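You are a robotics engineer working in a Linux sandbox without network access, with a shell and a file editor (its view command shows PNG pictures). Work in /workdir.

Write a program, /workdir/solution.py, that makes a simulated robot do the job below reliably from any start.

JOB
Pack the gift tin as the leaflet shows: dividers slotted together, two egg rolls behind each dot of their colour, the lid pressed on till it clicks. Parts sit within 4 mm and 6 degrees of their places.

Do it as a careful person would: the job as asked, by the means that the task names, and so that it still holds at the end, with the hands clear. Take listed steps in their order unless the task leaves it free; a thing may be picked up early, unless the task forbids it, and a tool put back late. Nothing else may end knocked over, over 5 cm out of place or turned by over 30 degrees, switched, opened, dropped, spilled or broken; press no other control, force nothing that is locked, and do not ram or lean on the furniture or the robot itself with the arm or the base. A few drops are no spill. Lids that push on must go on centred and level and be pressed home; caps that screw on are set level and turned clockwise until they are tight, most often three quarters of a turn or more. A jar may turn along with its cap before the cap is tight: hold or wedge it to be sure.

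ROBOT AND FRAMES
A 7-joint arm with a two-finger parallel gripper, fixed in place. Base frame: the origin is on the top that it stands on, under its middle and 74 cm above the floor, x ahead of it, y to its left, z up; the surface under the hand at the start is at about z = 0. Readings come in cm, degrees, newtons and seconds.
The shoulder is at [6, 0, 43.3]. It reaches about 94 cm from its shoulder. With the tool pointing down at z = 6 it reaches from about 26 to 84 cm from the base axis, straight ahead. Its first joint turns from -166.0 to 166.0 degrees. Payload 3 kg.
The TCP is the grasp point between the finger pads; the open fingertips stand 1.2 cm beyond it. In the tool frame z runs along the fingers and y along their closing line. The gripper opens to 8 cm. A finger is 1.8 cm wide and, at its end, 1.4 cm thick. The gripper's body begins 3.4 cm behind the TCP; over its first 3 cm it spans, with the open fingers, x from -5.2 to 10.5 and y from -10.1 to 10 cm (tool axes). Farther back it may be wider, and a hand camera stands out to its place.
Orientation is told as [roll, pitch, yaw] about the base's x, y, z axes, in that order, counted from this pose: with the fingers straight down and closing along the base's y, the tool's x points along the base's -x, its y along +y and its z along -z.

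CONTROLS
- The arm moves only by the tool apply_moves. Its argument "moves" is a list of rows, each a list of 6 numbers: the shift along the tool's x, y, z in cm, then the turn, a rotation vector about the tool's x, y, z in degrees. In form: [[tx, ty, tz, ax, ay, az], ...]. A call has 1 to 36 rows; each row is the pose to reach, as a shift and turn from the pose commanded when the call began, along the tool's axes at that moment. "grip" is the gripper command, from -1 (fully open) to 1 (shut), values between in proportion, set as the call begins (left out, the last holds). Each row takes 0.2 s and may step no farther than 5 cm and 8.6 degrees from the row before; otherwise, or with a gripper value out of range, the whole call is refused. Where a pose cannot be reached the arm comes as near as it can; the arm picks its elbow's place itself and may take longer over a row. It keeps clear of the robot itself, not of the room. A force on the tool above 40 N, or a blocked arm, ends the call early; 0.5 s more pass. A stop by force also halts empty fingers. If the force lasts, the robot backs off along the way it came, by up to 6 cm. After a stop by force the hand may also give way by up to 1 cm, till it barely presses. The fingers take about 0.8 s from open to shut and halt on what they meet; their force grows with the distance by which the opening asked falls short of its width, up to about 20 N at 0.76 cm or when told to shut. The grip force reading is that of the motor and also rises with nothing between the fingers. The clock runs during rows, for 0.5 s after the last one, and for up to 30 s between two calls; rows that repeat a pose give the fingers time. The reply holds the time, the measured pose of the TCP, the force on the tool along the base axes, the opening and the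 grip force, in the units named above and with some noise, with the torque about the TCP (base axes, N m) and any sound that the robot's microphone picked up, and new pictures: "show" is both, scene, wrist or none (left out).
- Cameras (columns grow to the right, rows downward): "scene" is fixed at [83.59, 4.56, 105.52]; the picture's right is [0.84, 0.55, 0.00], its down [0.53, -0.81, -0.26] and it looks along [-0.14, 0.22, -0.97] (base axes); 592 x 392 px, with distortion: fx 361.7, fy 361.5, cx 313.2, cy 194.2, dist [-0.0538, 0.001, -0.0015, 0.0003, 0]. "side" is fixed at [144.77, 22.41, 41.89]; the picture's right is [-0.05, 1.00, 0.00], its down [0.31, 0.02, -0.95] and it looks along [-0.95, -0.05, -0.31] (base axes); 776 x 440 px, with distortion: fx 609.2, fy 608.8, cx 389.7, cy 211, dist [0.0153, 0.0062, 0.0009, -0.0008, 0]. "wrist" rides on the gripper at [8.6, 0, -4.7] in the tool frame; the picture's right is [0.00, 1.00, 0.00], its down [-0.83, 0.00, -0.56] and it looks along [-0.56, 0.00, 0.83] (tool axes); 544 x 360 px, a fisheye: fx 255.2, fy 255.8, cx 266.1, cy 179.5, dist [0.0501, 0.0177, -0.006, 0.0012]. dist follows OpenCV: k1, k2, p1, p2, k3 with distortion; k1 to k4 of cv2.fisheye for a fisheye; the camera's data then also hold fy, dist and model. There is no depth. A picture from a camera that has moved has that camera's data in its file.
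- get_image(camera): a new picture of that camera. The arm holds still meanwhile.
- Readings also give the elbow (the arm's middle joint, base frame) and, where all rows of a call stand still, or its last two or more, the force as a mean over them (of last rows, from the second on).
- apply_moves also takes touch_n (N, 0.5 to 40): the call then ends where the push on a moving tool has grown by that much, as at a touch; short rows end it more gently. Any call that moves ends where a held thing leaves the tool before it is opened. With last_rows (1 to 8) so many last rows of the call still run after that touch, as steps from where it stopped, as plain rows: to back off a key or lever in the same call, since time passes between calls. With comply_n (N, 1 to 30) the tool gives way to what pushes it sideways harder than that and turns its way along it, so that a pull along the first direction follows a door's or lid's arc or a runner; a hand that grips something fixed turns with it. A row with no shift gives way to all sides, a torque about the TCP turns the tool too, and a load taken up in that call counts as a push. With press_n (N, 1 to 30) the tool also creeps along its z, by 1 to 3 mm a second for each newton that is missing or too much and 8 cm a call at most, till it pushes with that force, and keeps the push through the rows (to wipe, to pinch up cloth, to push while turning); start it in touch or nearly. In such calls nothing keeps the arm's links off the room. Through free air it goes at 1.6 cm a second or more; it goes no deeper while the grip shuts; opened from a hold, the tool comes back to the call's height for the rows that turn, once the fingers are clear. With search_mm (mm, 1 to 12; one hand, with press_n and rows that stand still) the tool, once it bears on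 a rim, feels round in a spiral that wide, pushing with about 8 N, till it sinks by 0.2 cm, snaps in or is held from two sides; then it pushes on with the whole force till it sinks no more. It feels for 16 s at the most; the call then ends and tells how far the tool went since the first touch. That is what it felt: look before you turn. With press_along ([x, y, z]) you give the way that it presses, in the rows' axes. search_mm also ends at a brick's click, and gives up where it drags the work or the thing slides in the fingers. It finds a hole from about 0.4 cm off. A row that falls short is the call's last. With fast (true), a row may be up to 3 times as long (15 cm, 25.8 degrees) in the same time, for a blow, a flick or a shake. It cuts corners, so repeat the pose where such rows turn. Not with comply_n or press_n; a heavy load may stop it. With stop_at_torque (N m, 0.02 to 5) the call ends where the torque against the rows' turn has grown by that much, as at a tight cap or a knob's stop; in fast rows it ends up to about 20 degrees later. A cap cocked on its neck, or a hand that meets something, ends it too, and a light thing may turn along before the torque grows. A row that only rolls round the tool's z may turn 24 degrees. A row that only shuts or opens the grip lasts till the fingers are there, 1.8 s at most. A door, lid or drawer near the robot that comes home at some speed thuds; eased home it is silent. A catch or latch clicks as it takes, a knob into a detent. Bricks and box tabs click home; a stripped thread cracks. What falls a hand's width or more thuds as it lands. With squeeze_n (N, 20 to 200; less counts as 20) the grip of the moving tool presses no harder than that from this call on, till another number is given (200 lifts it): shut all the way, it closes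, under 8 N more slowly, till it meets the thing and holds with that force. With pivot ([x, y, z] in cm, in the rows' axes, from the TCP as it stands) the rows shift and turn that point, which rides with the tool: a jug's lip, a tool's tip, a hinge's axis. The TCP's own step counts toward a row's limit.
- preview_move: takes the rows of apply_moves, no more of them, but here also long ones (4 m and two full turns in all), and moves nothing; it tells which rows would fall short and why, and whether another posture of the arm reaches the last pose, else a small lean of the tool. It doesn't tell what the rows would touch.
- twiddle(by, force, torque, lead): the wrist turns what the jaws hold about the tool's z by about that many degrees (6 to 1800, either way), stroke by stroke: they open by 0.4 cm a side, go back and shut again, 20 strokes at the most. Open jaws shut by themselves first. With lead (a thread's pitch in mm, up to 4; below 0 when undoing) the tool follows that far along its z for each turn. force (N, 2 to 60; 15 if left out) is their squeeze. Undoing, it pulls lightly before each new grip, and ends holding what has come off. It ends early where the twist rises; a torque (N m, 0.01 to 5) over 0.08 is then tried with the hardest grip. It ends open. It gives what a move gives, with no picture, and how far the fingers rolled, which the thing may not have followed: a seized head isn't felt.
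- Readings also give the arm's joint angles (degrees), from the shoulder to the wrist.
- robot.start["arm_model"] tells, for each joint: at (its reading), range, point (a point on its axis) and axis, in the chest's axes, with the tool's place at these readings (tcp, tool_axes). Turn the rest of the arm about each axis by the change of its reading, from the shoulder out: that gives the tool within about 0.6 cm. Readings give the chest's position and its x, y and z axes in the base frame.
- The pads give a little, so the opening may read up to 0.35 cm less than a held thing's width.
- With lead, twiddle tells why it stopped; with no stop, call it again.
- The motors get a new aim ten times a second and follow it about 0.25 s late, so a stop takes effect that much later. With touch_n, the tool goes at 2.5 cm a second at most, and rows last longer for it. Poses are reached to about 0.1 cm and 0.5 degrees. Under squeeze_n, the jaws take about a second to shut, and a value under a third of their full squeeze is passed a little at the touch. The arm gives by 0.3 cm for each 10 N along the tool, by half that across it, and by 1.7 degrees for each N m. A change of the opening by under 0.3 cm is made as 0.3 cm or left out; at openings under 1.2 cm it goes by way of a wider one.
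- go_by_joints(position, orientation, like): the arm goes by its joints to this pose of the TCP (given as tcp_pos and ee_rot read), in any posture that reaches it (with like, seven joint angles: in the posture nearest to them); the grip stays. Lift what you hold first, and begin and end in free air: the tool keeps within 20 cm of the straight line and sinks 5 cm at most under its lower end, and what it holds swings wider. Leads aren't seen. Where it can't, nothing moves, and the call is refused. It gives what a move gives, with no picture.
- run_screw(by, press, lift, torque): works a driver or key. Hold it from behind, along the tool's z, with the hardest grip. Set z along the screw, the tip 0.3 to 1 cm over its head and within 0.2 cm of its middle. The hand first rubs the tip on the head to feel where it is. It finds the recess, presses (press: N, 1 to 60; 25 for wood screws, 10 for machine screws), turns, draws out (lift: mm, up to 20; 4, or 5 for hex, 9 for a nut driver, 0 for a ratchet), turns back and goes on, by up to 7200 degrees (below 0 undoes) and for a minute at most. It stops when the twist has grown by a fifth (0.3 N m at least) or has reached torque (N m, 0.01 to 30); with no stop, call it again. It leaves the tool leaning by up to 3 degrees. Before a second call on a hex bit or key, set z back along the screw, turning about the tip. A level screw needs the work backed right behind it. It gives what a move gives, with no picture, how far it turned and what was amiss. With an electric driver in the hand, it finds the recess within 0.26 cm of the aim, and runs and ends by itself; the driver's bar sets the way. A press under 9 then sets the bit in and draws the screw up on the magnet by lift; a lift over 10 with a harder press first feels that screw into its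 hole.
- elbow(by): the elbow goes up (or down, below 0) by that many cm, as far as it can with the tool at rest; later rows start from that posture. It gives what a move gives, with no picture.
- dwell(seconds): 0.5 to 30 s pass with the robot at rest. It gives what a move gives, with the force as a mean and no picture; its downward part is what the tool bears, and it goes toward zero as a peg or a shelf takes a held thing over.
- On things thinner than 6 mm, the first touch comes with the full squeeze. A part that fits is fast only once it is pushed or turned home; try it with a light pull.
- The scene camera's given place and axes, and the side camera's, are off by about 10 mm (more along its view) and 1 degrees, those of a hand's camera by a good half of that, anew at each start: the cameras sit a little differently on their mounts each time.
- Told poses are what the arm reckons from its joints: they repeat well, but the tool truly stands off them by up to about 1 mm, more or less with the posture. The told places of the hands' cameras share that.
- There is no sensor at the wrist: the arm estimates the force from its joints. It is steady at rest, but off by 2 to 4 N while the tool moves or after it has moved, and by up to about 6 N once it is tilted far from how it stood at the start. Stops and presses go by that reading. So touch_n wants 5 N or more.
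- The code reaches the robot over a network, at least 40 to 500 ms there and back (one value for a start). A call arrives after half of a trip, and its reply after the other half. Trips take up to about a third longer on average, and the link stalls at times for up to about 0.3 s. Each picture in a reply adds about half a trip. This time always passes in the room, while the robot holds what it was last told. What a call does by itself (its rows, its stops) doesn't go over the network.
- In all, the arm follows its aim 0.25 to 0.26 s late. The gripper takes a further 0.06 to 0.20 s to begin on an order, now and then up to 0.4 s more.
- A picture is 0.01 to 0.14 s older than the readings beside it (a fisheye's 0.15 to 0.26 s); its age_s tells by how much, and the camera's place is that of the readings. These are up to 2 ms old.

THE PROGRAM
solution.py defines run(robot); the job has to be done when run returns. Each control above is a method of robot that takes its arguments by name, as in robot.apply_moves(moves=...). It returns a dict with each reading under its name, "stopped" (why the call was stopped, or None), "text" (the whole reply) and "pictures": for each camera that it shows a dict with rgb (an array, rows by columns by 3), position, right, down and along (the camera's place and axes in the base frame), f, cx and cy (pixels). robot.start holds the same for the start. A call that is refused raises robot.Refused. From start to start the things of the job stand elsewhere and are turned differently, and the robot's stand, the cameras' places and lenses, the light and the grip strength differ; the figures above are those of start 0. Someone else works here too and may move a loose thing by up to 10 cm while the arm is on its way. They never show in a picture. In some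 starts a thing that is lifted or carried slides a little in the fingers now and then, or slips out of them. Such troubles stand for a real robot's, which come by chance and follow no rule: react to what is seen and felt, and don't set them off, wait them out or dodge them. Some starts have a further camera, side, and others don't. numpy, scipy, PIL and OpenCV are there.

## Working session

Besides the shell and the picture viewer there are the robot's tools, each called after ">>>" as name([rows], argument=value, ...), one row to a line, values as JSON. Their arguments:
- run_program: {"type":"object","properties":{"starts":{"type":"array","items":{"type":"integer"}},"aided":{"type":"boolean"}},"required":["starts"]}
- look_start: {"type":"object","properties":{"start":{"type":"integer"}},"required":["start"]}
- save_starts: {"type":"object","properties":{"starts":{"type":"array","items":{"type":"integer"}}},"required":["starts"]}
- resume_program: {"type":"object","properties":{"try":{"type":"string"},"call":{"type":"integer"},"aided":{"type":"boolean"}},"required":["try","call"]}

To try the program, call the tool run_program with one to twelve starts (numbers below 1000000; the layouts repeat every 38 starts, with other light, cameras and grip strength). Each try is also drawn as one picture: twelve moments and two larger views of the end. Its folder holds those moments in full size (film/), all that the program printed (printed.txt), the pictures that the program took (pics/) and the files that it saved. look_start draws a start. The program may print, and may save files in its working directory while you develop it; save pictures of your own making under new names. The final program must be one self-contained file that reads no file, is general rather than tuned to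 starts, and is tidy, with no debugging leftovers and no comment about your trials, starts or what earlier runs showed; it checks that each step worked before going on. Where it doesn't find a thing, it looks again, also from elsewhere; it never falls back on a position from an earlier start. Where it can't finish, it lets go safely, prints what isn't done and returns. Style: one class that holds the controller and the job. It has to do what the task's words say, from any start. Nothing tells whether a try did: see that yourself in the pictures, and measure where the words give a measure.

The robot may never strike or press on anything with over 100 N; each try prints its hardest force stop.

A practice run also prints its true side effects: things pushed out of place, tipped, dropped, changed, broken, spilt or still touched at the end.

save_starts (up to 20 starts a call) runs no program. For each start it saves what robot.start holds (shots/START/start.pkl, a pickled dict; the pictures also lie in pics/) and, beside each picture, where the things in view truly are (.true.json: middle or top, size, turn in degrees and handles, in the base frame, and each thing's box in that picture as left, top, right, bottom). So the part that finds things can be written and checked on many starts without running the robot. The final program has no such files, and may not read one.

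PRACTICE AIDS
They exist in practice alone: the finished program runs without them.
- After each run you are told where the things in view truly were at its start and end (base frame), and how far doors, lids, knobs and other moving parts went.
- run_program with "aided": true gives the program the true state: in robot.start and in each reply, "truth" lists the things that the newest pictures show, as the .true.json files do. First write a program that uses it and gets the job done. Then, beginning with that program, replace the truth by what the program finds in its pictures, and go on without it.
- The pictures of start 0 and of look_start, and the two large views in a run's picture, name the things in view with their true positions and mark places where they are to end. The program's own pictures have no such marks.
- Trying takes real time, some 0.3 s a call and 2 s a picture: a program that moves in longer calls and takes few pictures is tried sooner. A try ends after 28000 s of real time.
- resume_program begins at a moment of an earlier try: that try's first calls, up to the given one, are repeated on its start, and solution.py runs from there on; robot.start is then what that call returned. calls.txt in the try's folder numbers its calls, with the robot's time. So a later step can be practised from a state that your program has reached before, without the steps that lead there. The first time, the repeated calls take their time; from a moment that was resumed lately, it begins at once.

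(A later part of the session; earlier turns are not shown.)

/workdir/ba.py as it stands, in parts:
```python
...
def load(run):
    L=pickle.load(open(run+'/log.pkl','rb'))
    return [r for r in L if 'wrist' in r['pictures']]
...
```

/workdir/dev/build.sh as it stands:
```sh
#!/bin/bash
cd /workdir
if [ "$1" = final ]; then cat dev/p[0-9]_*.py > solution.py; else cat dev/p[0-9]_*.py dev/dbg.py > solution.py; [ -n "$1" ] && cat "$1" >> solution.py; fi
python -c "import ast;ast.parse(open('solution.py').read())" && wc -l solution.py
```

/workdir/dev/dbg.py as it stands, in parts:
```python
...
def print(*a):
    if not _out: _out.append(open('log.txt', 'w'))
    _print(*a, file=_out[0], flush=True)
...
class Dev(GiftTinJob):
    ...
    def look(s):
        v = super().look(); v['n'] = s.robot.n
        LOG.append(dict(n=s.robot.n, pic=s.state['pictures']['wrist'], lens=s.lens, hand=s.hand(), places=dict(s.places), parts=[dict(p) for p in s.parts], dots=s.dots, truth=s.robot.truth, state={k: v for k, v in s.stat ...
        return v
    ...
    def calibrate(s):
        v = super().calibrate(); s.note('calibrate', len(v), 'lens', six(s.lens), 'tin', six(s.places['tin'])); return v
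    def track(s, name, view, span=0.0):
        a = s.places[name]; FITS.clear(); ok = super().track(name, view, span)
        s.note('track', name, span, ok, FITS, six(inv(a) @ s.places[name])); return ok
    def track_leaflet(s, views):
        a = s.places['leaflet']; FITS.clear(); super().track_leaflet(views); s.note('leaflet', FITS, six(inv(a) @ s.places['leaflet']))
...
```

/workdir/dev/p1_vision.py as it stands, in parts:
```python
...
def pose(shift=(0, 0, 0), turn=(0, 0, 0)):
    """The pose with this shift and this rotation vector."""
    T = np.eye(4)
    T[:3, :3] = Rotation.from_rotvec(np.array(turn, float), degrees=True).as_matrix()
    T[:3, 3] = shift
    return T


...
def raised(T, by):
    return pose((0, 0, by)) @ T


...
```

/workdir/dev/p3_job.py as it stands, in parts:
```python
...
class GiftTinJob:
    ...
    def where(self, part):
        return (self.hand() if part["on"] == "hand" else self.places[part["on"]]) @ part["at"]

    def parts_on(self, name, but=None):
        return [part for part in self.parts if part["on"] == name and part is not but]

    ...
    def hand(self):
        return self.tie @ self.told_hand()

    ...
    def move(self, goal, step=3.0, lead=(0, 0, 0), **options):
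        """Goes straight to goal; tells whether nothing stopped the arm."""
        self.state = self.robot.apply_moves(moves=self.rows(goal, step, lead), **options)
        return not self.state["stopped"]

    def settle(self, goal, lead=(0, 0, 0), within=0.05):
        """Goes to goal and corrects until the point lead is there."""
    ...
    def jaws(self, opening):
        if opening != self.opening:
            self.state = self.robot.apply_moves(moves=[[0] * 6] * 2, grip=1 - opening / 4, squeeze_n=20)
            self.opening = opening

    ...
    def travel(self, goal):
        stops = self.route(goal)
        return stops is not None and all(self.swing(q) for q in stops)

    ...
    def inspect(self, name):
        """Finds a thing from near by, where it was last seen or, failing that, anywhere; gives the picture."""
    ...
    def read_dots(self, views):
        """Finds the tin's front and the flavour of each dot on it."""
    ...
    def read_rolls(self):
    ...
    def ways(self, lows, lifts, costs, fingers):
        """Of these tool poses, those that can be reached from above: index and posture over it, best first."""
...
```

```bash
cd /workdir; grep -E '^roll|^    [12]' runs/009_start25/log.txt | cut -c1-130
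```

```text
roll 0 strawberry mode 0 [[2.0, 2.0, 8.5]]
    2.0 [(1.94, 0.6), (1.94, 1.0), (2.16, 0.1), (2.16, 0.0)]
    1.9 [(1.87, 0.7), (1.87, 1.4), (1.87, 0.1), (1.87, 0.0)]
    1.85 [(1.8, 0.2), (1.8, 0.0), (1.8, 0.1), (1.8, 0.1)]
    1.8 [(1.84, 0.0), (1.84, 0.1), (1.8, 0.5), (1.8, 0.7)]
    1.75 [(1.8, 0.5), (1.8, 0.7), (1.58, 2.8), (1.58, 2.7)]
    1.7 [(1.73, 0.6), (1.73, 0.9), (1.58, 2.2), (1.58, 2.7)]
    1.65 [(1.69, 0.0), (1.69, 0.1), (1.62, 0.6), (1.62, 0.9)]
    1.6 [(1.62, 0.5), (1.62, 0.2), (1.62, 0.1), (1.62, 0.0)]
roll 1 green tea mode 1 [[2.0, 2.0, 8.5]]
    2.0 [(2.02, 0.0), (2.02, 0.0), (2.02, 0.0), (2.02, 0.0)]
    1.9 [(1.76, 2.5), (1.76, 1.7), (1.87, 1.3), (1.87, 0.8)]
    1.85 [(1.76, 2.2), (1.76, 2.0), (1.73, 2.5), (1.73, 3.1)]
    1.8 [(1.73, 3.0), (1.73, 2.8), (1.73, 3.0), (1.73, 2.5)]
    1.75 [(1.73, 2.5), (1.73, 2.6), (1.8, 2.1), (1.8, 2.0)]
    1.7 [(1.69, 0.4), (1.69, 0.0), (1.69, 0.0), (1.69, 0.0)]
roll 2 plain mode 2 [[2.0, 2.0, 8.5]]
    2.0 [(1.98, 0.2), (1.98, 0.0), (1.98, 0.1), (1.98, 0.1)]
    1.9 [(1.94, 1.2), (1.94, 1.2), (1.94, 0.2), (1.94, 0.6)]
    1.85 [(1.91, 3.2), (1.91, 3.4), (1.91, 2.8), (1.91, 2.8)]
    1.8 [(1.8, 0.1), (1.8, 0.1), (1.8, 0.0), (1.8, 0.1)]
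    1.75 [(1.69, 0.0), (1.69, 0.1), (1.69, 0.0), (1.69, 0.0)]
    1.7 [(1.69, 0.0), (1.69, 0.0), (1.69, 0.0), (1.69, 0.0)]
roll 3 black sesame mode 3 [[2.0, 2.0, 8.5]]
    2.0 [(2.02, 0.0), (2.02, 0.1), (2.02, 0.2), (2.02, 0.1)]
    1.9 [(1.76, 2.6), (1.76, 2.6), (1.87, 1.3), (1.87, 1.2)]
    1.85 [(1.87, 0.0), (1.87, 0.1), (1.87, 0.1), (1.87, 0.0)]
    1.8 [(1.76, 0.0), (1.76, 0.1), (1.76, 0.0), (1.76, 0.1)]
    1.75 [(1.76, 0.0), (1.76, 0.1), (1.76, 0.1), (1.76, 0.1)]
    1.7 [(1.69, 0.5), (1.69, 0.8), (1.73, 0.4), (1.73, 0.1)]
roll 4 cocoa mode 0 [[2.0, 2.0, 8.5]]
    2.0 [(1.98, 0.9), (1.98, 0.7), (1.98, 1.2), (1.98, 0.9)]
    1.9 [(1.91, 1.2), (1.91, 0.9), (1.87, 0.1), (1.87, 0.0)]
    1.85 [(1.84, 0.0), (1.84, 0.0), (1.84, 0.1), (1.84, 0.1)]
    1.8 [(1.76, 0.0), (1.76, 0.1), (1.76, 0.0), (1.76, 0.0)]
    1.75 [(1.76, 0.1), (1.76, 0.0), (1.76, 0.1), (1.76, 0.1)]
    1.7 [(1.69, 0.6), (1.69, 0.9), (1.73, 0.2), (1.73, 1.0)]
    1.65 [(1.66, 0.6), (1.66, 1.1), (1.66, 0.0), (1.66, 0.1)]
roll 5 cocoa mode 1 [[2.0, 2.0, 8.5]]
    2.0 [(1.98, 0.5), (1.98, 0.1), (1.98, 0.1), (2.02, 0.2)]
    1.9 [(1.84, 0.0), (1.84, 0.1), (1.84, 0.1), (1.84, 0.0)]
    1.85 [(1.84, 0.2), (1.84, 0.2), (1.84, 0.2), (1.84, 0.0)]
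    1.8 [(1.84, 0.1), (1.84, 0.0), (1.84, 0.2), (1.84, 0.0)]
    1.75 [(1.76, 0.0), (1.76, 0.1), (1.76, 0.1), (1.76, 0.1)]
    1.7 [(1.76, 0.1), (1.76, 0.0), (1.76, 0.0), (1.76, 0.1)]
roll 6 black sesame mode 2 [[2.0, 2.0, 8.5]]
    2.0 [(2.05, 0.1), (2.05, 0.1), (2.05, 0.1), (2.05, 0.0)]
    1.9 [(1.91, 1.5), (1.91, 1.6), (1.87, 1.2), (1.91, 1.7)]
    1.85 [(1.73, 2.6), (1.73, 2.5), (1.87, 1.8), (1.87, 1.5)]
    1.8 [(1.84, 1.3), (1.84, 1.7), (1.73, 2.6), (1.73, 2.8)]
    1.75 [(1.76, 1.8), (1.76, 1.9), (1.69, 3.0), (1.69, 2.7)]
    1.7 [(1.69, 3.3), (1.69, 2.8), (1.73, 0.3), (1.73, 0.1)]
roll 7 strawberry mode 3 [[2.0, 2.0, 8.5]]
    2.0 [(2.05, 0.2), (2.05, 0.2), (2.05, 0.0), (2.05, 0.1)]
    1.9 [(1.73, 1.7), (1.73, 2.4), (1.94, 0.6), (1.94, 0.5)]
    1.85 [(1.87, 2.2), (1.87, 1.6), (1.73, 2.2), (1.73, 2.8)]
    1.8 [(1.69, 3.0), (1.69, 2.7), (1.69, 2.8), (1.69, 3.1)]
    1.75 [(1.26, 14.4), (1.73, 0.1), (1.73, 0.1), (1.73, 0.1)]
    1.7 [(1.73, 0.0), (1.73, 0.1), (1.73, 0.0), (1.73, 0.2)]
roll 8 plain mode 0 [[2.0, 2.0, 8.5]]
    2.0 [(1.94, 0.9), (1.94, 0.7), (2.16, 0.0), (2.16, 0.1)]
    1.9 [(1.91, 0.7), (1.91, 0.9), (1.91, 1.3), (1.91, 0.5)]
    1.85 [(1.84, 1.4), (1.84, 1.2), (1.73, 2.7), (1.73, 2.4)]
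    1.8 [(1.73, 2.6), (1.73, 2.8), (1.76, 1.8), (1.76, 1.9)]
    1.75 [(1.73, 2.6), (1.73, 2.8), (1.8, 2.3), (1.8, 1.1)]
    1.7 [(1.69, 2.9), (1.69, 3.1), (1.66, 4.4), (1.66, 5.0)]
    1.65 [(1.26, 15.1), (1.62, 0.0), (1.62, 0.1), (1.62, 0.1)]
roll 9 green tea mode 1 [[2.0, 2.0, 8.5]]
    2.0 [(2.02, 0.1), (2.02, 0.2), (2.02, 0.1), (2.02, 0.0)]
    1.9 [(1.76, 2.1), (1.76, 2.6), (1.87, 1.1), (1.87, 0.8)]
    1.85 [(1.73, 2.0), (1.73, 2.5), (1.73, 3.0), (1.73, 2.4)]
    1.8 [(1.84, 0.1), (1.84, 0.0), (1.84, 0.1), (1.84, 0.1)]
    1.75 [(1.73, 0.0), (1.73, 0.0), (1.73, 0.1), (1.73, 0.2)]
    1.7 [(1.73, 0.0), (1.73, 0.0), (1.73, 0.0), (1.73, 0.0)]
```

```bash
cd /workdir; cat > dev/x1.py <<'E'
VERB = False
class Dev2(Dev):
    def grip(s, w, n=2, **k):
        s.state = s.robot.apply_moves(moves=[[0] * 6] * n, grip=1 - w / 4, **k); s.opening = w
        return (s.state['grip_width'], s.state['gripper_force'])
    def watch(s, w, **k):
        s.grip(8, **k); t0 = s.state['clock']; s.sg = -getattr(s, 'sg', 1)
        o = s.robot.apply_moves(moves=[[0, 0, 0.11 * s.sg, 0, 0, 0]], grip=1 - w / 4, **k); out = []
        for i in range(12):
            if 'grip_width' in o: out.append('%.1f:%.2f/%.1f' % (o['clock'] - t0, o['grip_width'], o['gripper_force']))
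            o = s.robot.preview_move(moves=[[0] * 6])
            if 'grip_width' not in o: o = s.robot.get_image(camera='wrist')
            if 'grip_width' not in o: print(o['text'], list(o)); break
        s.state = s.robot.apply_moves(moves=[[0] * 6]); s.opening = w
        print('   ', w, ' '.join(out), '|', s.state['grip_width'], s.state['gripper_force'], s.state.get('heard', ''))
    def work(s):
        views = s.calibrate(); s.read_dots(views); s.track_leaflet(views); s.inspect('rack'); s.read_rolls()
        print(s.robot.preview_move(moves=[[0] * 6]))
        s.watch(1.9, squeeze_n=20); s.watch(1.9, squeeze_n=200)
        rolls = s.parts_on('block')
        for i, part in enumerate([rolls[0], rolls[9]]):
            costs, grasps = zip(*s.grasps('roll')); src = s.where(part); s.jaws(8)
            for k, q in s.ways([src @ G for G in grasps], [10] * len(grasps), costs, 8):
                if s.travel(q): break
            s.track('block', s.look()); goal = s.where(part) @ grasps[k]
            s.settle(raised(goal, 2.7), within=0.1); s.settle(goal)
            print('roll', i)
            for w in (1.95, 1.9, 1.85, 1.8, 1.7, 1.6, 1.5):
                s.watch(w, squeeze_n=20 if i == 0 else 200)
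            s.grip(3.4); s.move(raised(s.hand(), 10))
Dev = Dev2
E
dev/build.sh dev/x1.py
```

```text
1139 solution.py
```

>>> run_program(starts=[25])

```text
start 25: the program ran to its end; ended at 139 s after 117 calls; force stops 0; side effects: gt roll4 broken; picture: runs/010_start25/film.png
truly, at the start (base frame, cm): long divider middle [24.7, 25.7, 5.1], turned 5.0 degrees; short divider middle [19.2, 16.7, 5.1], turned 95.0 degrees; short divider middle [23.4, 17.0, 5.1], turned 95.0 degrees; short divider middle [27.6, 17.4, 5.1], turned 95.0 degrees; short divider middle [31.8, 17.8, 5.1], turned 95.0 degrees; plain egg roll middle [76.8, 19.5, 5.1], turned -100.0 degrees; plain egg roll middle [71.4, 15.0, 5.1], turned -53.0 degrees; cocoa egg roll middle [85.0, 12.7, 5.1], turned -6.0 degrees; cocoa egg roll middle [67.7, 21.1, 5.1], turned 41.0 degrees; green tea egg roll middle [66.8, 15.7, 5.1], turned 88.0 degrees; green tea egg roll middle [81.3, 18.8, 5.1], turned 135.0 degrees; strawberry egg roll middle [75.9, 14.2, 5.1], turned -178.0 degrees; strawberry egg roll middle [85.9, 18.0, 5.1], turned -131.0 degrees; black sesame egg roll middle [72.3, 20.3, 5.1], turned -84.0 degrees; black sesame egg roll middle [80.4, 13.4, 5.1], turned -37.0 degrees; gift tin lid middle [25.0, 43.2, 2.2], turned 5.0 degrees
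truly, at the end (base frame, cm): long divider middle [24.7, 25.7, 5.1], turned 5.0 degrees; short divider middle [19.2, 16.7, 5.1], turned 95.0 degrees; short divider middle [23.4, 17.0, 5.1], turned 95.0 degrees; short divider middle [27.6, 17.4, 5.1], turned 95.0 degrees; short divider middle [31.8, 17.8, 5.1], turned 95.0 degrees; plain egg roll middle [76.8, 19.5, 5.1], turned -100.0 degrees; plain egg roll middle [71.4, 15.0, 5.1], turned -53.0 degrees; cocoa egg roll middle [85.0, 12.7, 5.1], turned -6.0 degrees; cocoa egg roll middle [67.7, 21.1, 5.1], turned 41.0 degrees; green tea egg roll middle [66.8, 15.7, 5.1], turned 90.0 degrees; green tea egg roll middle [81.3, 18.8, 5.1], turned 135.0 degrees; strawberry egg roll middle [75.9, 14.2, 5.1], turned -178.0 degrees; strawberry egg roll middle [85.8, 18.0, 5.1], turned -131.0 degrees; black sesame egg roll middle [72.3, 20.3, 5.1], turned -84.0 degrees; black sesame egg roll middle [80.4, 13.4, 5.1], turned -37.0 degrees; gift tin lid middle [25.0, 43.2, 2.2], turned 5.0 degrees
```

```bash
cd /workdir; tail -n 26 runs/010_start25/log.txt | cut -c1-330
```

```text
taken ['stopped', 'text', 'taken', 'pictures']
    1.7 1.3:5.00/0.1 | 2.02 0.1 
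taken ['stopped', 'text', 'taken', 'pictures']
    1.6 1.3:4.68/0.2 | 1.87 8.2 
taken ['stopped', 'text', 'taken', 'pictures']
    1.5 1.4:4.97/0.1 | 2.02 0.9 
[#78 t106] track block 0.0 True [0.78] [ 0.01  0.1  -0.08  0.    0.   -0.09]
roll 1
taken ['stopped', 'text', 'taken', 'pictures']
    1.95 1.3:1.94/0.1 | 1.94 0.0 
taken ['stopped', 'text', 'taken', 'pictures']
    1.9 1.4:1.87/1.7 | 1.87 0.9 
taken ['stopped', 'text', 'taken', 'pictures']
    1.85 1.3:1.87/1.1 | 1.87 0.6 
  #97 apply t124 [ 0.    0.   -0.11  0.    0.    0.  ] p[66.8  15.74  8.79] F[0.7 0.2 1. ] w1.73/2.5 stopped in row 1: the held thing left the tool; the commanded pose is now the measured one  
taken ['stopped', 'text', 'taken', 'pictures']
    1.8 1.6:1.73/2.5 | 1.73 2.4 
taken ['stopped', 'text', 'taken', 'pictures']
  #105 apply t128 [0 0 0 0 0 0] p[66.82 15.74  8.66] F[1.2 1.2 1.2] w1.69/3.3 stopped in row 1: the held thing left the tool; the commanded pose is now the measured one  
    1.7 1.3:1.73/4.4 | 1.69 3.3 
  #107 apply t132 [ 0.    0.   -0.11  0.    0.    0.  ] p[66.79 15.76  8.78] F[ 1.3  1.7 -0.5] w1.19/16.2 stopped in row 1: the held thing left the tool; the commanded pose is now the measured one  
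taken ['stopped', 'text', 'taken', 'pictures']
    1.6 1.7:1.19/16.2 | 1.62 0.0 
taken ['stopped', 'text', 'taken', 'pictures']
    1.5 1.3:1.51/0.3 | 1.51 0.5 
[#117 t139] END
```

```bash
cd /workdir; grep -v "^taken" runs/010_start25/log.txt | tail -n 32 | head -n 20 | cut -c1-400; python - <<'E'
import pickle
T=pickle.load(open('runs/010_start25/trace.pkl','rb'))
for t in T[-12:]: print(t['n'],t['clock'],t['args'].get('grip'),t['grip_width'],t['gripper_force'],[l for l in t['text'].split('\n') if l.split(':')[0] not in ('clock','tcp_pos','ee_rot','force','torque','grip_width','gripper_force','joint angles','elbow','chest position','chest axes','mean force',"joints allow a turn about the tool's z of")])
E
```

```text
   flavours ['pl', 'st', 'bl', 'gr', 'co'] 0.55
   flavours ['st', 'co', 'pl', 'bl', 'gr'] 0.55
[#17 t45] leaflet [0.42, 0.5] [ 2.49 -4.08  0.03  0.01  0.01  1.36]
  #18 posture differs [ 66.  -3. -11. 155.  -3.  53.  -2.] [ 54.  -4.   2. 156.  -2.  52.  -3.]
[#19 t50] track rack 12 True [0.86] [ 1.35 -3.43  0.04  0.    0.   -2.79]
[#21 t53] track block 12 True [0.82] [-1.41  3.34  0.02  0.    0.    1.14]
   flavours ['st', 'gr', 'pl', 'bl', 'co', 'co', 'bl', 'st', 'pl', 'gr'] 0.28
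{'stopped': None, 'text': 'every row is in reach', 'every row is in reach': '', 'pictures': {}}
    1.9 1.3:5.00/0.0 | 2.02 0.1 
    1.9 1.3:1.94/0.2 | 1.94 0.1 
[#35 t69] track block 0.0 True [0.8] [-0.04 -0.06  0.09  0.    0.    0.14]
roll 0
    1.95 1.3:5.00/0.0 | 2.02 0.4 
    1.9 1.2:5.80/0.0 | 3.2 0.0 
    1.85 1.3:5.00/0.0 | 2.02 0.1 
    1.8 1.3:5.04/0.0 | 2.05 0.1 
    1.7 1.3:5.00/0.1 | 2.02 0.1 
    1.6 1.3:4.68/0.2 | 1.87 8.2 
    1.5 1.4:4.97/0.1 | 2.02 0.9 
[#78 t106] track block 0.0 True [0.78] [ 0.01  0.1  -0.08  0.    0.   -0.09]
100 124.6 None 1.73 2.4 []
101 126.2 -1.0 7.99 0.0 []
102 127.5 0.575 1.73 4.4 []
105 128.2 None 1.69 3.3 ['stopped in row 1: the held thing left the tool; the commanded pose is now the measured one']
106 129.8 -1.0 7.99 0.1 []
107 131.5 0.6 1.19 16.2 ['stopped in row 1: the held thing left the tool; the commanded pose is now the measured one']
110 132.5 None 1.62 0.0 []
111 134.1 -1.0 7.96 0.1 []
112 135.4 0.625 1.51 0.3 []
115 136.3 None 1.51 0.5 []
116 137.5 0.15000000000000002 3.42 0.0 []
117 139.1 None 3.42 0.0 []
```

```bash
cd /workdir; cat > dev/x1.py <<'E'
VERB = False
class Dev2(Dev):
    def grip(s, w, n=2, **k):
        s.state = s.robot.apply_moves(moves=[[0] * 6] * n, grip=1 - w / 4, **k); s.opening = w
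        return '%.2f/%.1f' % (s.state['grip_width'], s.state['gripper_force'])
    def work(s):
        views = s.calibrate(); s.read_dots(views); s.track_leaflet(views); s.inspect('rack'); s.read_rolls()
        rolls = s.parts_on('block')
        for w in (1.96, 1.92):
            for w0 in (2.4, 3.4): print('   air', w0, w, ' '.join([(s.grip(w0, squeeze_n=200), s.grip(w))[1] for _ in range(8)]))
        for i, part in enumerate(rolls):
            costs, grasps = zip(*s.grasps('roll')); src = s.where(part); s.grip(3.4)
            for k, q in s.ways([src @ G for G in grasps], [10] * len(grasps), costs, 3.4):
                if s.travel(q): break
            s.track('block', s.look()); goal = s.where(part) @ grasps[k]
            s.settle(raised(goal, 2.7), within=0.1); s.settle(goal)
            print('roll', i, part['flavour'])
            if i < 8:
                w0 = (2.4, 3.4)[i % 2]
                for w in ((1.98, 1.96), (1.94, 1.92), (1.94, 1.9), (1.92, 1.88))[i // 2]:
                    print('   on', w0, w, ' '.join([(s.grip(w0), s.grip(w))[1] for _ in range(10)]))
            else:
                for rep in range(3):
                    try: o = s.robot.twiddle(by=-6 if i == 8 else -30, force=3, lead=-1); s.state = o; print('   tw', [l for l in o['text'].split('\n') if not l.startswith(('chest', 'elbow', 'joint', 'torque'))])
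                    except s.robot.Refused as e: print(e)
                    s.grip(3.4); s.settle(goal)
            s.grip(3.4); s.move(raised(s.hand(), 10))
Dev = Dev2
E
dev/build.sh dev/x1.py
```

```text
1136 solution.py
```

>>> run_program(starts=[25], aided=true)

```text
start 25: the program ran to its end; ended at 721 s after 505 calls; force stops 0; side effects: gt roll1 broken; gt roll3 broken; gt roll4 broken; gt roll6 broken; gt roll8 broken; picture: runs/011_start25/film.png
truly, at the start (base frame, cm): long divider middle [24.7, 25.7, 5.1], turned 5.0 degrees; short divider middle [19.2, 16.7, 5.1], turned 95.0 degrees; short divider middle [23.4, 17.0, 5.1], turned 95.0 degrees; short divider middle [27.6, 17.4, 5.1], turned 95.0 degrees; short divider middle [31.8, 17.8, 5.1], turned 95.0 degrees; plain egg roll middle [76.8, 19.5, 5.1], turned -100.0 degrees; plain egg roll middle [71.4, 15.0, 5.1], turned -53.0 degrees; cocoa egg roll middle [85.0, 12.7, 5.1], turned -6.0 degrees; cocoa egg roll middle [67.7, 21.1, 5.1], turned 41.0 degrees; green tea egg roll middle [66.8, 15.7, 5.1], turned 88.0 degrees; green tea egg roll middle [81.3, 18.8, 5.1], turned 135.0 degrees; strawberry egg roll middle [75.9, 14.2, 5.1], turned -178.0 degrees; strawberry egg roll middle [85.9, 18.0, 5.1], turned -131.0 degrees; black sesame egg roll middle [72.3, 20.3, 5.1], turned -84.0 degrees; black sesame egg roll middle [80.4, 13.4, 5.1], turned -37.0 degrees; gift tin lid middle [25.0, 43.2, 2.2], turned 5.0 degrees
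truly, at the end (base frame, cm): long divider middle [24.7, 25.7, 5.1], turned 5.0 degrees; short divider middle [19.2, 16.7, 5.1], turned 95.0 degrees; short divider middle [23.4, 17.0, 5.1], turned 95.0 degrees; short divider middle [27.6, 17.4, 5.1], turned 95.0 degrees; short divider middle [31.8, 17.8, 5.1], turned 95.0 degrees; plain egg roll middle [76.8, 19.5, 5.1], turned -100.0 degrees; plain egg roll middle [71.4, 14.8, 5.1], turned -35.0 degrees; cocoa egg roll middle [85.0, 12.6, 5.1], turned -5.0 degrees; cocoa egg roll middle [67.7, 21.0, 5.1], turned 42.0 degrees; green tea egg roll middle [67.0, 15.7, 5.1], turned 128.0 degrees; green tea egg roll middle [81.4, 18.8, 5.1], turned 135.0 degrees; strawberry egg roll middle [75.9, 14.2, 5.1], turned -175.0 degrees; strawberry egg roll middle [85.9, 18.0, 5.1], turned -131.0 degrees; black sesame egg roll middle [72.4, 20.3, 5.1], turned -83.0 degrees; black sesame egg roll middle [80.4, 13.4, 5.1], turned -37.0 degrees; gift tin lid middle [25.0, 43.2, 2.2], turned 5.0 degrees
```

```bash
cd /workdir; grep -E '^roll|^   (air|on|tw)|REFUS' runs/011_start25/log.txt | cut -c1-420
```

```text
   air 2.4 1.96 1.91/0.0 1.91/0.0 1.91/0.0 1.91/0.0 1.91/0.0 1.91/0.1 1.91/0.1 1.91/0.0
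   air 3.4 1.96 1.91/0.0 1.91/0.1 1.91/0.1 1.91/0.0 1.91/0.1 1.91/0.0 1.91/0.0 1.91/0.0
   air 2.4 1.92 1.91/0.0 1.91/0.1 1.91/0.1 1.91/0.1 1.91/0.1 1.91/0.0 1.91/0.1 1.91/0.0
   air 3.4 1.92 1.91/0.0 1.91/0.1 1.91/0.1 1.91/0.1 1.91/0.0 1.91/0.1 1.91/0.0 1.91/0.1
roll 0 strawberry
   on 2.4 1.98 2.02/0.2 2.02/0.0 2.02/0.1 2.02/0.1 2.02/0.1 2.02/0.1 2.02/0.1 2.02/0.1 2.02/0.0 2.02/0.1
   on 2.4 1.96 1.94/0.5 1.98/0.6 1.98/1.0 2.02/0.1 2.02/0.1 2.02/0.0 2.02/0.0 2.02/0.1 2.02/0.1 2.02/0.1
roll 1 green tea
   on 3.4 1.98 2.02/0.2 2.02/0.0 2.02/0.1 2.02/0.0 2.02/0.0 2.02/0.1 2.02/0.1 2.02/0.1 2.02/0.0 2.02/0.0
   on 3.4 1.96 2.02/0.1 2.02/0.1 2.02/0.0 2.02/0.0 2.02/0.1 2.02/0.1 2.02/0.0 2.02/0.0 2.02/0.0 2.02/0.1
roll 2 plain
   on 2.4 1.94 1.94/0.9 1.94/0.4 1.94/0.3 1.94/0.0 1.94/0.1 1.94/0.0 1.94/0.1 1.94/0.1 1.94/0.1 1.94/0.0
   on 2.4 1.92 1.94/0.1 1.94/0.0 1.94/0.1 1.94/0.0 1.94/0.0 1.94/0.0 1.94/0.1 1.94/0.0 1.94/0.0 1.94/0.1
roll 3 black sesame
   on 3.4 1.94 1.91/0.0 1.91/0.1 1.91/0.0 1.91/0.0 1.91/0.0 1.91/0.1 1.91/0.0 1.91/0.1 1.91/0.0 1.91/0.1
   on 3.4 1.92 1.91/0.1 1.91/0.0 1.91/0.1 1.91/0.1 1.91/0.1 1.91/0.1 1.91/0.1 1.91/0.1 1.91/0.1 1.91/0.1
roll 4 cocoa
   on 2.4 1.94 1.94/0.7 1.98/0.5 1.76/2.5 1.98/0.3 1.76/2.4 1.98/0.9 1.76/1.8 1.98/0.4 1.76/2.1 1.98/0.5
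   on 2.4 1.9 1.91/0.6 1.76/2.3 1.87/0.9 1.91/0.9 1.87/0.0 1.87/0.0 1.87/0.0 1.87/0.1 1.87/0.0 1.87/0.0
roll 5 cocoa
   on 3.4 1.94 1.94/0.1 1.94/0.1 1.94/0.0 1.94/0.0 1.94/0.0 1.94/0.1 1.94/0.2 1.94/0.1 1.94/0.0 1.94/0.0
   on 3.4 1.9 1.87/0.3 1.87/0.0 1.87/0.1 1.87/0.0 1.87/0.0 1.87/0.1 1.87/0.1 1.87/0.0 1.87/0.2 1.87/0.1
roll 6 black sesame
   on 2.4 1.92 1.94/0.3 1.94/0.2 1.94/0.0 1.98/0.0 1.98/0.0 1.98/0.1 1.98/0.1 1.98/0.1 1.98/0.1 1.98/0.1
   on 2.4 1.88 1.91/1.7 1.73/2.3 1.73/1.8 1.73/2.4 1.73/2.6 1.73/2.8 1.73/2.5 1.73/2.5 1.87/1.0 1.73/2.1
roll 7 strawberry
   on 3.4 1.92 1.94/0.9 1.94/0.0 1.94/0.0 1.94/0.1 1.94/0.1 1.94/0.0 1.94/0.0 1.94/0.1 1.94/0.1 1.94/0.1
   on 3.4 1.88 1.87/1.2 1.73/2.7 1.73/1.9 1.73/2.7 1.73/3.6 1.73/2.2 1.73/2.4 1.30/13.7 1.84/0.1 1.84/0.1
roll 8 plain
   tw ['clock: 657.7', 'tcp_pos: [71.38, 15.03, 8.77]', 'ee_rot: [-0.1, -0.2, 146.1]', 'force: [2.3, -0.8, -0.8]', 'mean force: [1.96, -0.53, -0.07]', 'grip_width: 1.76', 'gripper_force: 0.0', 'fingers rolled: -6.0', 'strokes: 1']
   tw ['clock: 665.1', 'tcp_pos: [71.4, 15.0, 8.86]', 'ee_rot: [0.2, 0.1, 146.2]', 'force: [2.8, 0.5, -0.2]', 'mean force: [2.74, 0.53, -0.1]', 'grip_width: 1.48', 'gripper_force: 0.1', 'fingers rolled: -6.0', 'strokes: 1']
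   tw ['clock: 675.4', 'tcp_pos: [71.39, 14.93, 8.8]', 'ee_rot: [0.2, 0.1, 146.0]', 'force: [1.3, 0.6, 0.0]', 'mean force: [1.18, 0.53, 0.04]', 'grip_width: 1.44', 'gripper_force: 0.1', 'fingers rolled: -6.0', 'strokes: 1']
roll 9 green tea
   tw ['clock: 693.2', 'tcp_pos: [66.85, 15.83, 8.83]', 'ee_rot: [0.1, 0.2, 170.0]', 'force: [1.9, 1.1, 0.8]', 'mean force: [1.61, 1.37, 0.68]', 'grip_width: 1.73', 'gripper_force: 0.0', 'fingers rolled: -30.0', 'strokes: 1']
   tw ['clock: 703.0', 'tcp_pos: [66.84, 15.78, 8.78]', 'ee_rot: [0.1, -0.3, 170.3]', 'force: [0.7, 0.6, -0.1]', 'mean force: [0.88, 0.74, -0.14]', 'grip_width: 1.33', 'gripper_force: 0.1', 'fingers rolled: -30.0', 'strokes: 1']
   tw ['clock: 712.6', 'tcp_pos: [66.93, 15.81, 8.83]', 'ee_rot: [0.1, 0.1, 170.4]', 'force: [1.4, 0.9, -0.5]', 'mean force: [1.35, 0.91, -0.26]', 'grip_width: 1.3', 'gripper_force: 0.1', 'fingers rolled: -30.0', 'strokes: 1']
```

```bash
cd /workdir; cat > dev/x1.py <<'E'
VERB = False
class Dev2(Dev):
    def grip(s, w, n=2, **k):
        s.state = s.robot.apply_moves(moves=[[0] * 6] * n, grip=1 - w / 4, **k); s.opening = w
        return '%.2f/%.1f' % (s.state['grip_width'], s.state['gripper_force'])
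    def work(s):
        rng = np.random.default_rng(1)
        views = s.calibrate(); s.read_dots(views); s.track_leaflet(views); s.inspect('rack')
        for j in range(5):
            out = []
            for k in range(6):
                a, b = round(rng.uniform(2.4, 3.4), 2), round(rng.uniform(1.6, 2.1), 2)
                out.append('%.2f>%s %.2f>%s' % (a, s.grip(a), b, s.grip(b)))
            print('   air', '  '.join(out))
        s.inspect('lid'); part = s.parts[-1]
        costs, grasps = zip(*s.grasps('lid')); src = s.where(part); s.grip(8)
        for k, q in s.ways([src @ G for G in grasps], [10] * len(grasps), costs, 8):
            if s.travel(q): break
        s.track('lid', s.look()); goal = s.where(part) @ grasps[k]
        s.settle(raised(goal, 3.7), within=0.1); s.settle(goal)
        print('roll', [t['size'] for t in s.robot.truth if 'lid' in t['name']], s.grip(0))
        for w in np.arange(6.1, 5.2, -0.04):
            out = []
            for k in range(7):
                a = round(w + rng.uniform(0.45, 0.9), 2)
                out.append('%s>%s' % (s.grip(a)[:4], s.grip(w)))
                if k == 6: s.state = s.robot.apply_moves(moves=[[0] * 6]); out.append('%.2f/%.1f' % (s.state['grip_width'], s.state['gripper_force']))
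            print('   on %.2f' % w, ' '.join(out))
        s.grip(8); s.move(raised(s.hand(), 10))
Dev = Dev2
E
dev/build.sh dev/x1.py
```

```text
1138 solution.py
```

>>> run_program(starts=[25], aided=true)

```text
start 25: the program ran to its end; ended at 568 s after 433 calls; force stops 0; side effects: none; picture: runs/012_start25/film.png
truly, at the start (base frame, cm): long divider middle [24.7, 25.7, 5.1], turned 5.0 degrees; short divider middle [19.2, 16.7, 5.1], turned 95.0 degrees; short divider middle [23.4, 17.0, 5.1], turned 95.0 degrees; short divider middle [27.6, 17.4, 5.1], turned 95.0 degrees; short divider middle [31.8, 17.8, 5.1], turned 95.0 degrees; plain egg roll middle [76.8, 19.5, 5.1], turned -100.0 degrees; plain egg roll middle [71.4, 15.0, 5.1], turned -53.0 degrees; cocoa egg roll middle [85.0, 12.7, 5.1], turned -6.0 degrees; cocoa egg roll middle [67.7, 21.1, 5.1], turned 41.0 degrees; green tea egg roll middle [66.8, 15.7, 5.1], turned 88.0 degrees; green tea egg roll middle [81.3, 18.8, 5.1], turned 135.0 degrees; strawberry egg roll middle [75.9, 14.2, 5.1], turned -178.0 degrees; strawberry egg roll middle [85.9, 18.0, 5.1], turned -131.0 degrees; black sesame egg roll middle [72.3, 20.3, 5.1], turned -84.0 degrees; black sesame egg roll middle [80.4, 13.4, 5.1], turned -37.0 degrees; gift tin lid middle [25.0, 43.2, 2.2], turned 5.0 degrees
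truly, at the end (base frame, cm): long divider middle [24.7, 25.7, 5.1], turned 5.0 degrees; short divider middle [19.2, 16.7, 5.1], turned 95.0 degrees; short divider middle [23.4, 17.0, 5.1], turned 95.0 degrees; short divider middle [27.6, 17.4, 5.1], turned 95.0 degrees; short divider middle [31.8, 17.8, 5.1], turned 95.0 degrees; plain egg roll middle [76.8, 19.5, 5.1], turned -100.0 degrees; plain egg roll middle [71.4, 15.0, 5.1], turned -53.0 degrees; cocoa egg roll middle [85.0, 12.7, 5.1], turned -6.0 degrees; cocoa egg roll middle [67.7, 21.1, 5.1], turned 41.0 degrees; green tea egg roll middle [66.8, 15.7, 5.1], turned 88.0 degrees; green tea egg roll middle [81.3, 18.8, 5.1], turned 135.0 degrees; strawberry egg roll middle [75.9, 14.2, 5.1], turned -178.0 degrees; strawberry egg roll middle [85.9, 18.0, 5.1], turned -131.0 degrees; black sesame egg roll middle [72.3, 20.3, 5.1], turned -84.0 degrees; black sesame egg roll middle [80.4, 13.4, 5.1], turned -37.0 degrees; gift tin lid middle [25.2, 43.3, 2.2], turned 5.0 degrees
```

```bash
cd /workdir; grep -E '^roll|^   (air|on|tw)|REFUS' runs/012_start25/log.txt | cut -c1-420
```

```text
   air 2.91>2.92/0.0 2.08>2.12/0.1  2.54>2.52/0.0 2.07>2.12/0.0  2.71>2.70/0.2 1.81>1.80/0.1  3.23>3.20/0.1 1.80>1.80/0.0  2.95>2.92/0.0 1.61>1.62/0.0  3.15>3.10/0.1 1.87>1.91/0.0
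   air 2.73>2.70/0.1 1.99>2.02/0.0  2.70>2.70/0.1 1.83>1.80/0.0  2.53>2.52/0.1 1.80>1.80/0.0  2.60>2.59/0.1 1.73>1.73/0.1  3.15>3.10/0.0 1.74>1.73/0.0  2.89>2.92/0.0 2.09>2.12/0.0
   air 3.36>3.31/0.0 1.96>1.91/0.0  2.94>2.92/0.0 1.74>1.73/0.2  2.56>2.52/0.0 2.08>2.12/0.1  2.92>2.92/0.0 1.66>1.73/0.0  3.02>3.02/0.0 1.99>2.02/0.0  3.01>3.02/0.0 2.06>2.12/0.1
   air 2.44>2.41/0.0 1.86>1.91/0.2  2.86>2.81/0.0 1.63>1.62/0.1  3.04>3.02/0.0 2.03>2.02/0.0  2.99>3.02/0.1 1.73>1.73/0.0  3.24>3.20/0.1 1.85>1.80/0.0  2.91>2.92/0.0 1.98>2.02/0.0
   air 2.55>2.52/0.1 2.01>2.02/0.0  3.08>3.10/0.0 1.99>2.02/0.1  2.59>2.59/0.0 2.00>2.02/0.1  2.59>2.59/0.1 1.64>1.62/0.0  3.26>3.20/0.1 2.03>2.02/0.1  3.28>3.31/0.1 1.84>1.80/0.1
roll [[14.0, 5.9, 4.3]] 5.87/30.6
   on 6.10 6.66>6.05/0.1 6.55>6.05/0.1 6.88>6.05/0.1 6.88>6.05/0.0 6.95>6.05/0.0 6.66>6.05/0.1 6.66>6.05/0.1 6.05/0.1
   on 6.06 6.77>6.05/0.1 6.88>6.05/0.0 6.95>6.05/0.1 6.55>6.05/0.0 6.77>6.05/0.1 6.95>6.05/0.1 6.66>6.05/0.1 6.05/0.0
   on 6.02 6.77>6.05/0.2 6.44>6.05/0.0 6.77>6.05/0.1 6.88>6.05/0.1 6.88>6.05/0.0 6.88>6.05/0.0 6.77>6.05/0.1 6.05/0.1
   on 5.98 6.55>5.98/0.1 6.77>5.98/0.1 6.55>5.98/0.1 6.77>5.98/0.0 6.44>5.98/0.1 6.77>5.98/0.1 6.44>5.98/0.1 5.98/0.0
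   on 5.94 6.55>5.98/0.1 6.55>5.98/0.0 6.66>5.98/0.0 6.44>5.98/0.2 6.55>5.98/0.0 6.37>5.98/0.1 6.55>5.98/0.1 5.98/0.1
   on 5.90 6.55>5.90/1.2 6.41>5.90/0.6 6.59>5.90/0.1 6.52>5.90/0.0 6.70>5.90/0.0 6.62>5.90/0.1 6.52>5.90/0.1 5.90/0.2
   on 5.86 6.70>5.90/0.1 6.62>5.90/2.5 6.70>5.90/0.3 6.52>5.90/0.0 6.52>5.90/0.1 6.41>5.90/0.0 6.80>5.90/0.0 5.90/0.0
   on 5.82 6.41>5.87/18.4 6.37>5.87/18.2 6.26>5.87/18.0 6.37>5.87/18.2 6.59>5.87/18.2 6.59>5.87/17.6 6.37>5.87/17.7 5.87/18.2
   on 5.78 6.37>5.87/18.1 6.37>5.87/18.1 6.59>5.87/17.5 6.48>5.87/17.7 6.48>5.87/18.2 6.59>5.87/18.5 6.59>5.87/18.3 5.87/17.8
   on 5.74 6.37>5.87/18.3 6.37>5.87/18.1 6.37>5.87/18.6 6.26>5.87/17.9 6.26>5.87/18.1 6.26>5.87/17.9 6.37>5.87/18.4 5.87/18.8
   on 5.70 6.26>5.87/18.2 6.37>5.87/17.8 6.59>5.87/18.7 6.48>5.87/18.4 6.48>5.87/18.3 6.48>5.87/18.3 6.37>5.87/18.0 5.87/18.9
   on 5.66 6.48>5.87/18.2 6.37>5.87/17.8 6.37>5.87/18.6 6.16>5.87/18.0 6.37>5.87/18.5 6.16>5.87/18.1 6.16>5.87/18.5 5.87/18.5
   on 5.62 6.26>5.87/18.2 6.37>5.87/18.0 6.16>5.87/18.7 6.37>5.87/18.6 6.26>5.87/18.7 6.16>5.87/19.2 6.48>5.87/18.3 5.87/18.2
   on 5.58 6.16>5.87/17.9 6.19>5.87/18.3 6.37>5.87/18.5 6.08>5.87/19.2 6.37>5.87/18.1 6.08>5.87/17.9 6.16>5.87/18.3 5.87/18.1
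   on 5.54 6.08>5.87/18.1 6.37>5.87/18.7 6.16>5.87/18.6 6.48>5.87/18.9 6.26>5.87/18.8 6.26>5.87/18.7 6.16>5.87/19.1 5.87/19.3
   on 5.50 6.08>5.87/18.4 6.16>5.87/19.0 6.37>5.87/18.2 6.08>5.87/19.2 6.37>5.87/18.3 6.26>5.87/18.7 6.08>5.87/18.7 5.87/18.8
   on 5.46 6.19>5.87/24.9 6.08>5.87/24.6 6.05>5.87/24.0 6.16>5.87/24.6 5.98>5.87/23.9 6.16>5.87/24.5 6.37>5.87/24.4 5.87/24.7
   on 5.42 5.98>5.87/27.6 6.16>5.87/26.9 6.05>5.87/24.9 5.98>5.87/27.6 6.26>5.87/27.6 5.90>5.87/30.1 5.98>5.87/24.6 5.87/24.7
   on 5.38 6.26>5.87/30.4 5.98>5.87/30.5 6.26>5.87/30.6 6.05>5.87/30.8 6.16>5.87/30.2 6.16>5.87/30.6 5.98>5.87/30.1 5.87/30.5
   on 5.34 6.16>5.87/30.3 5.87>5.87/31.3 5.98>5.87/30.7 5.98>5.87/30.6 5.98>5.87/30.8 5.87>5.87/30.4 5.90>5.87/29.7 5.87/30.1
   on 5.30 5.98>5.87/30.1 5.98>5.87/30.7 6.16>5.87/30.8 6.05>5.87/30.5 6.16>5.87/30.9 6.05>5.87/30.7 6.05>5.87/30.9 5.87/30.5
   on 5.26 5.87>5.87/30.9 6.05>5.87/30.8 5.87>5.87/30.6 5.87>5.87/31.2 6.16>5.87/30.6 5.98>5.87/30.5 6.05>5.87/29.5 5.87/30.4
   on 5.22 5.98>5.87/30.4 5.98>5.87/30.6 5.87>5.87/30.5 5.87>5.87/30.9 5.98>5.87/30.2 5.98>5.87/30.1 5.87>5.87/30.3 5.87/30.9
```

```bash
cd /workdir; cat > dev/x1.py <<'E'
VERB = False
class Dev2(Dev):
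    def grip(s, w, n=1, **k):
        s.state = s.robot.apply_moves(moves=[[0] * 6] * n, grip=1 - w / 4, **k); s.opening = w
        return '%.2f/%.1f' % (s.state['grip_width'], s.state['gripper_force'])
    def work(s):
        rng = np.random.default_rng(1)
        views = s.calibrate(); s.read_dots(views); s.track_leaflet(views); s.inspect('rack'); s.read_rolls()
        rolls = s.parts_on('block')
        print('   air', ' '.join('%.3f>%s' % (w, (s.grip(8), s.grip(3.4), s.grip(w))[2]) for w in (2.06, 2.04, 1.96, 1.955, 1.949, 1.94, 1.86, 1.849, 1.84)))
        for i, part in enumerate(rolls):
            costs, grasps = zip(*s.grasps('roll')); src = s.where(part); s.grip(3.4)
            for k, q in s.ways([src @ G for G in grasps], [10] * len(grasps), costs, 3.4):
                if s.travel(q): break
            s.track('block', s.look()); goal = s.where(part) @ grasps[k]
            seq = [(1.949,), (2.2, 2.6, 2.04, 2.4, 1.949), (2.3, 1.949), (2.04, 2.4, 1.949, 2.4, 1.849), (2.04, 3.4, 1.949)][i % 5]
            out = []
            for rep in range(8):
                s.move(raised(goal, 3.0)); s.grip(8); s.grip(3.4)
                s.move(goal @ pose((0, rng.uniform(-0.1, 0.1), 0)))
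                out.append(','.join(r for w, r in [(w, s.grip(w)) for w in seq] if w < 2.1)); s.grip(3.4)
            print('   on', i, seq, ' '.join(out))
            s.move(raised(s.hand(), 10))
Dev = Dev2
E
dev/build.sh dev/x1.py
```

```text
1132 solution.py
```

>>> run_program(starts=[25,36], aided=true)

```text
start 25: the program ran to its end; ended at 898 s after 744 calls; force stops 0; side effects: gt roll8 broken; picture: runs/013_start25/film.png
truly, at the start (base frame, cm): long divider middle [24.7, 25.7, 5.1], turned 5.0 degrees; short divider middle [19.2, 16.7, 5.1], turned 95.0 degrees; short divider middle [23.4, 17.0, 5.1], turned 95.0 degrees; short divider middle [27.6, 17.4, 5.1], turned 95.0 degrees; short divider middle [31.8, 17.8, 5.1], turned 95.0 degrees; plain egg roll middle [76.8, 19.5, 5.1], turned -100.0 degrees; plain egg roll middle [71.4, 15.0, 5.1], turned -53.0 degrees; cocoa egg roll middle [85.0, 12.7, 5.1], turned -6.0 degrees; cocoa egg roll middle [67.7, 21.1, 5.1], turned 41.0 degrees; green tea egg roll middle [66.8, 15.7, 5.1], turned 88.0 degrees; green tea egg roll middle [81.3, 18.8, 5.1], turned 135.0 degrees; strawberry egg roll middle [75.9, 14.2, 5.1], turned -178.0 degrees; strawberry egg roll middle [85.9, 18.0, 5.1], turned -131.0 degrees; black sesame egg roll middle [72.3, 20.3, 5.1], turned -84.0 degrees; black sesame egg roll middle [80.4, 13.4, 5.1], turned -37.0 degrees; gift tin lid middle [25.0, 43.2, 2.2], turned 5.0 degrees
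truly, at the end (base frame, cm): long divider middle [24.7, 25.7, 5.1], turned 5.0 degrees; short divider middle [19.2, 16.7, 5.1], turned 95.0 degrees; short divider middle [23.4, 17.0, 5.1], turned 95.0 degrees; short divider middle [27.6, 17.4, 5.1], turned 95.0 degrees; short divider middle [31.8, 17.8, 5.1], turned 95.0 degrees; plain egg roll middle [76.8, 19.6, 5.1], turned -100.0 degrees; plain egg roll middle [71.4, 15.0, 5.1], turned -54.0 degrees; cocoa egg roll middle [84.9, 12.6, 5.1], turned -5.0 degrees; cocoa egg roll middle [67.8, 21.1, 5.1], turned 42.0 degrees; green tea egg roll middle [66.8, 15.7, 5.1], turned 89.0 degrees; green tea egg roll middle [81.3, 18.7, 5.1], turned 135.0 degrees; strawberry egg roll middle [75.9, 14.2, 5.1], turned -178.0 degrees; strawberry egg roll middle [85.8, 17.9, 5.1], turned -131.0 degrees; black sesame egg roll middle [72.4, 20.4, 5.1], turned -83.0 degrees; black sesame egg roll middle [80.4, 13.4, 5.1], turned -38.0 degrees; gift tin lid middle [25.0, 43.2, 2.2], turned 5.0 degrees

start 36: the program ran to its end; ended at 1066 s after 740 calls; force stops 0; side effects: gt roll1 broken; picture: runs/013_start36/film.png
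truly, at the start (base frame, cm): long divider middle [28.0, 62.7, 5.1], turned -72.0 degrees; short divider middle [18.0, 66.1, 5.1], turned 18.0 degrees; short divider middle [19.2, 62.2, 5.1], turned 18.0 degrees; short divider middle [20.5, 58.2, 5.1], turned 18.0 degrees; short divider middle [21.8, 54.2, 5.1], turned 18.0 degrees; plain egg roll middle [36.6, 6.2, 5.1], turned 166.0 degrees; plain egg roll middle [32.5, 12.0, 5.1], turned -147.0 degrees; cocoa egg roll middle [29.2, -1.4, 5.1], turned -100.0 degrees; cocoa egg roll middle [38.9, 15.1, 5.1], turned -53.0 degrees; green tea egg roll middle [33.6, 16.4, 5.1], turned -6.0 degrees; green tea egg roll middle [35.5, 1.7, 5.1], turned 41.0 degrees; strawberry egg roll middle [31.4, 7.5, 5.1], turned 88.0 degrees; strawberry egg roll middle [34.4, -2.7, 5.1], turned 135.0 degrees; black sesame egg roll middle [37.7, 10.6, 5.1], turned -178.0 degrees; black sesame egg roll middle [30.3, 3.0, 5.1], turned -131.0 degrees; gift tin lid middle [42.5, 53.6, 2.2], turned -87.0 degrees
truly, at the end (base frame, cm): long divider middle [28.0, 62.7, 5.1], turned -72.0 degrees; short divider middle [18.0, 66.1, 5.1], turned 18.0 degrees; short divider middle [19.2, 62.2, 5.1], turned 18.0 degrees; short divider middle [20.5, 58.2, 5.1], turned 18.0 degrees; short divider middle [21.8, 54.2, 5.1], turned 18.0 degrees; plain egg roll middle [36.6, 6.3, 5.1], turned 166.0 degrees; plain egg roll middle [32.5, 12.0, 5.1], turned -146.0 degrees; cocoa egg roll middle [29.2, -1.4, 5.1], turned -100.0 degrees; cocoa egg roll middle [38.8, 15.1, 5.1], turned -51.0 degrees; green tea egg roll middle [33.6, 16.5, 5.1], turned -6.0 degrees; green tea egg roll middle [35.5, 1.8, 5.1], turned 41.0 degrees; strawberry egg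 roll middle [31.4, 7.6, 5.1], turned 89.0 degrees; strawberry egg roll middle [34.3, -2.7, 5.1], turned 134.0 degrees; black sesame egg roll middle [37.8, 10.6, 5.1], turned -179.0 degrees; black sesame egg roll middle [30.3, 2.9, 5.1], turned -132.0 degrees; gift tin lid middle [42.5, 53.6, 2.2], turned -87.0 degrees
```

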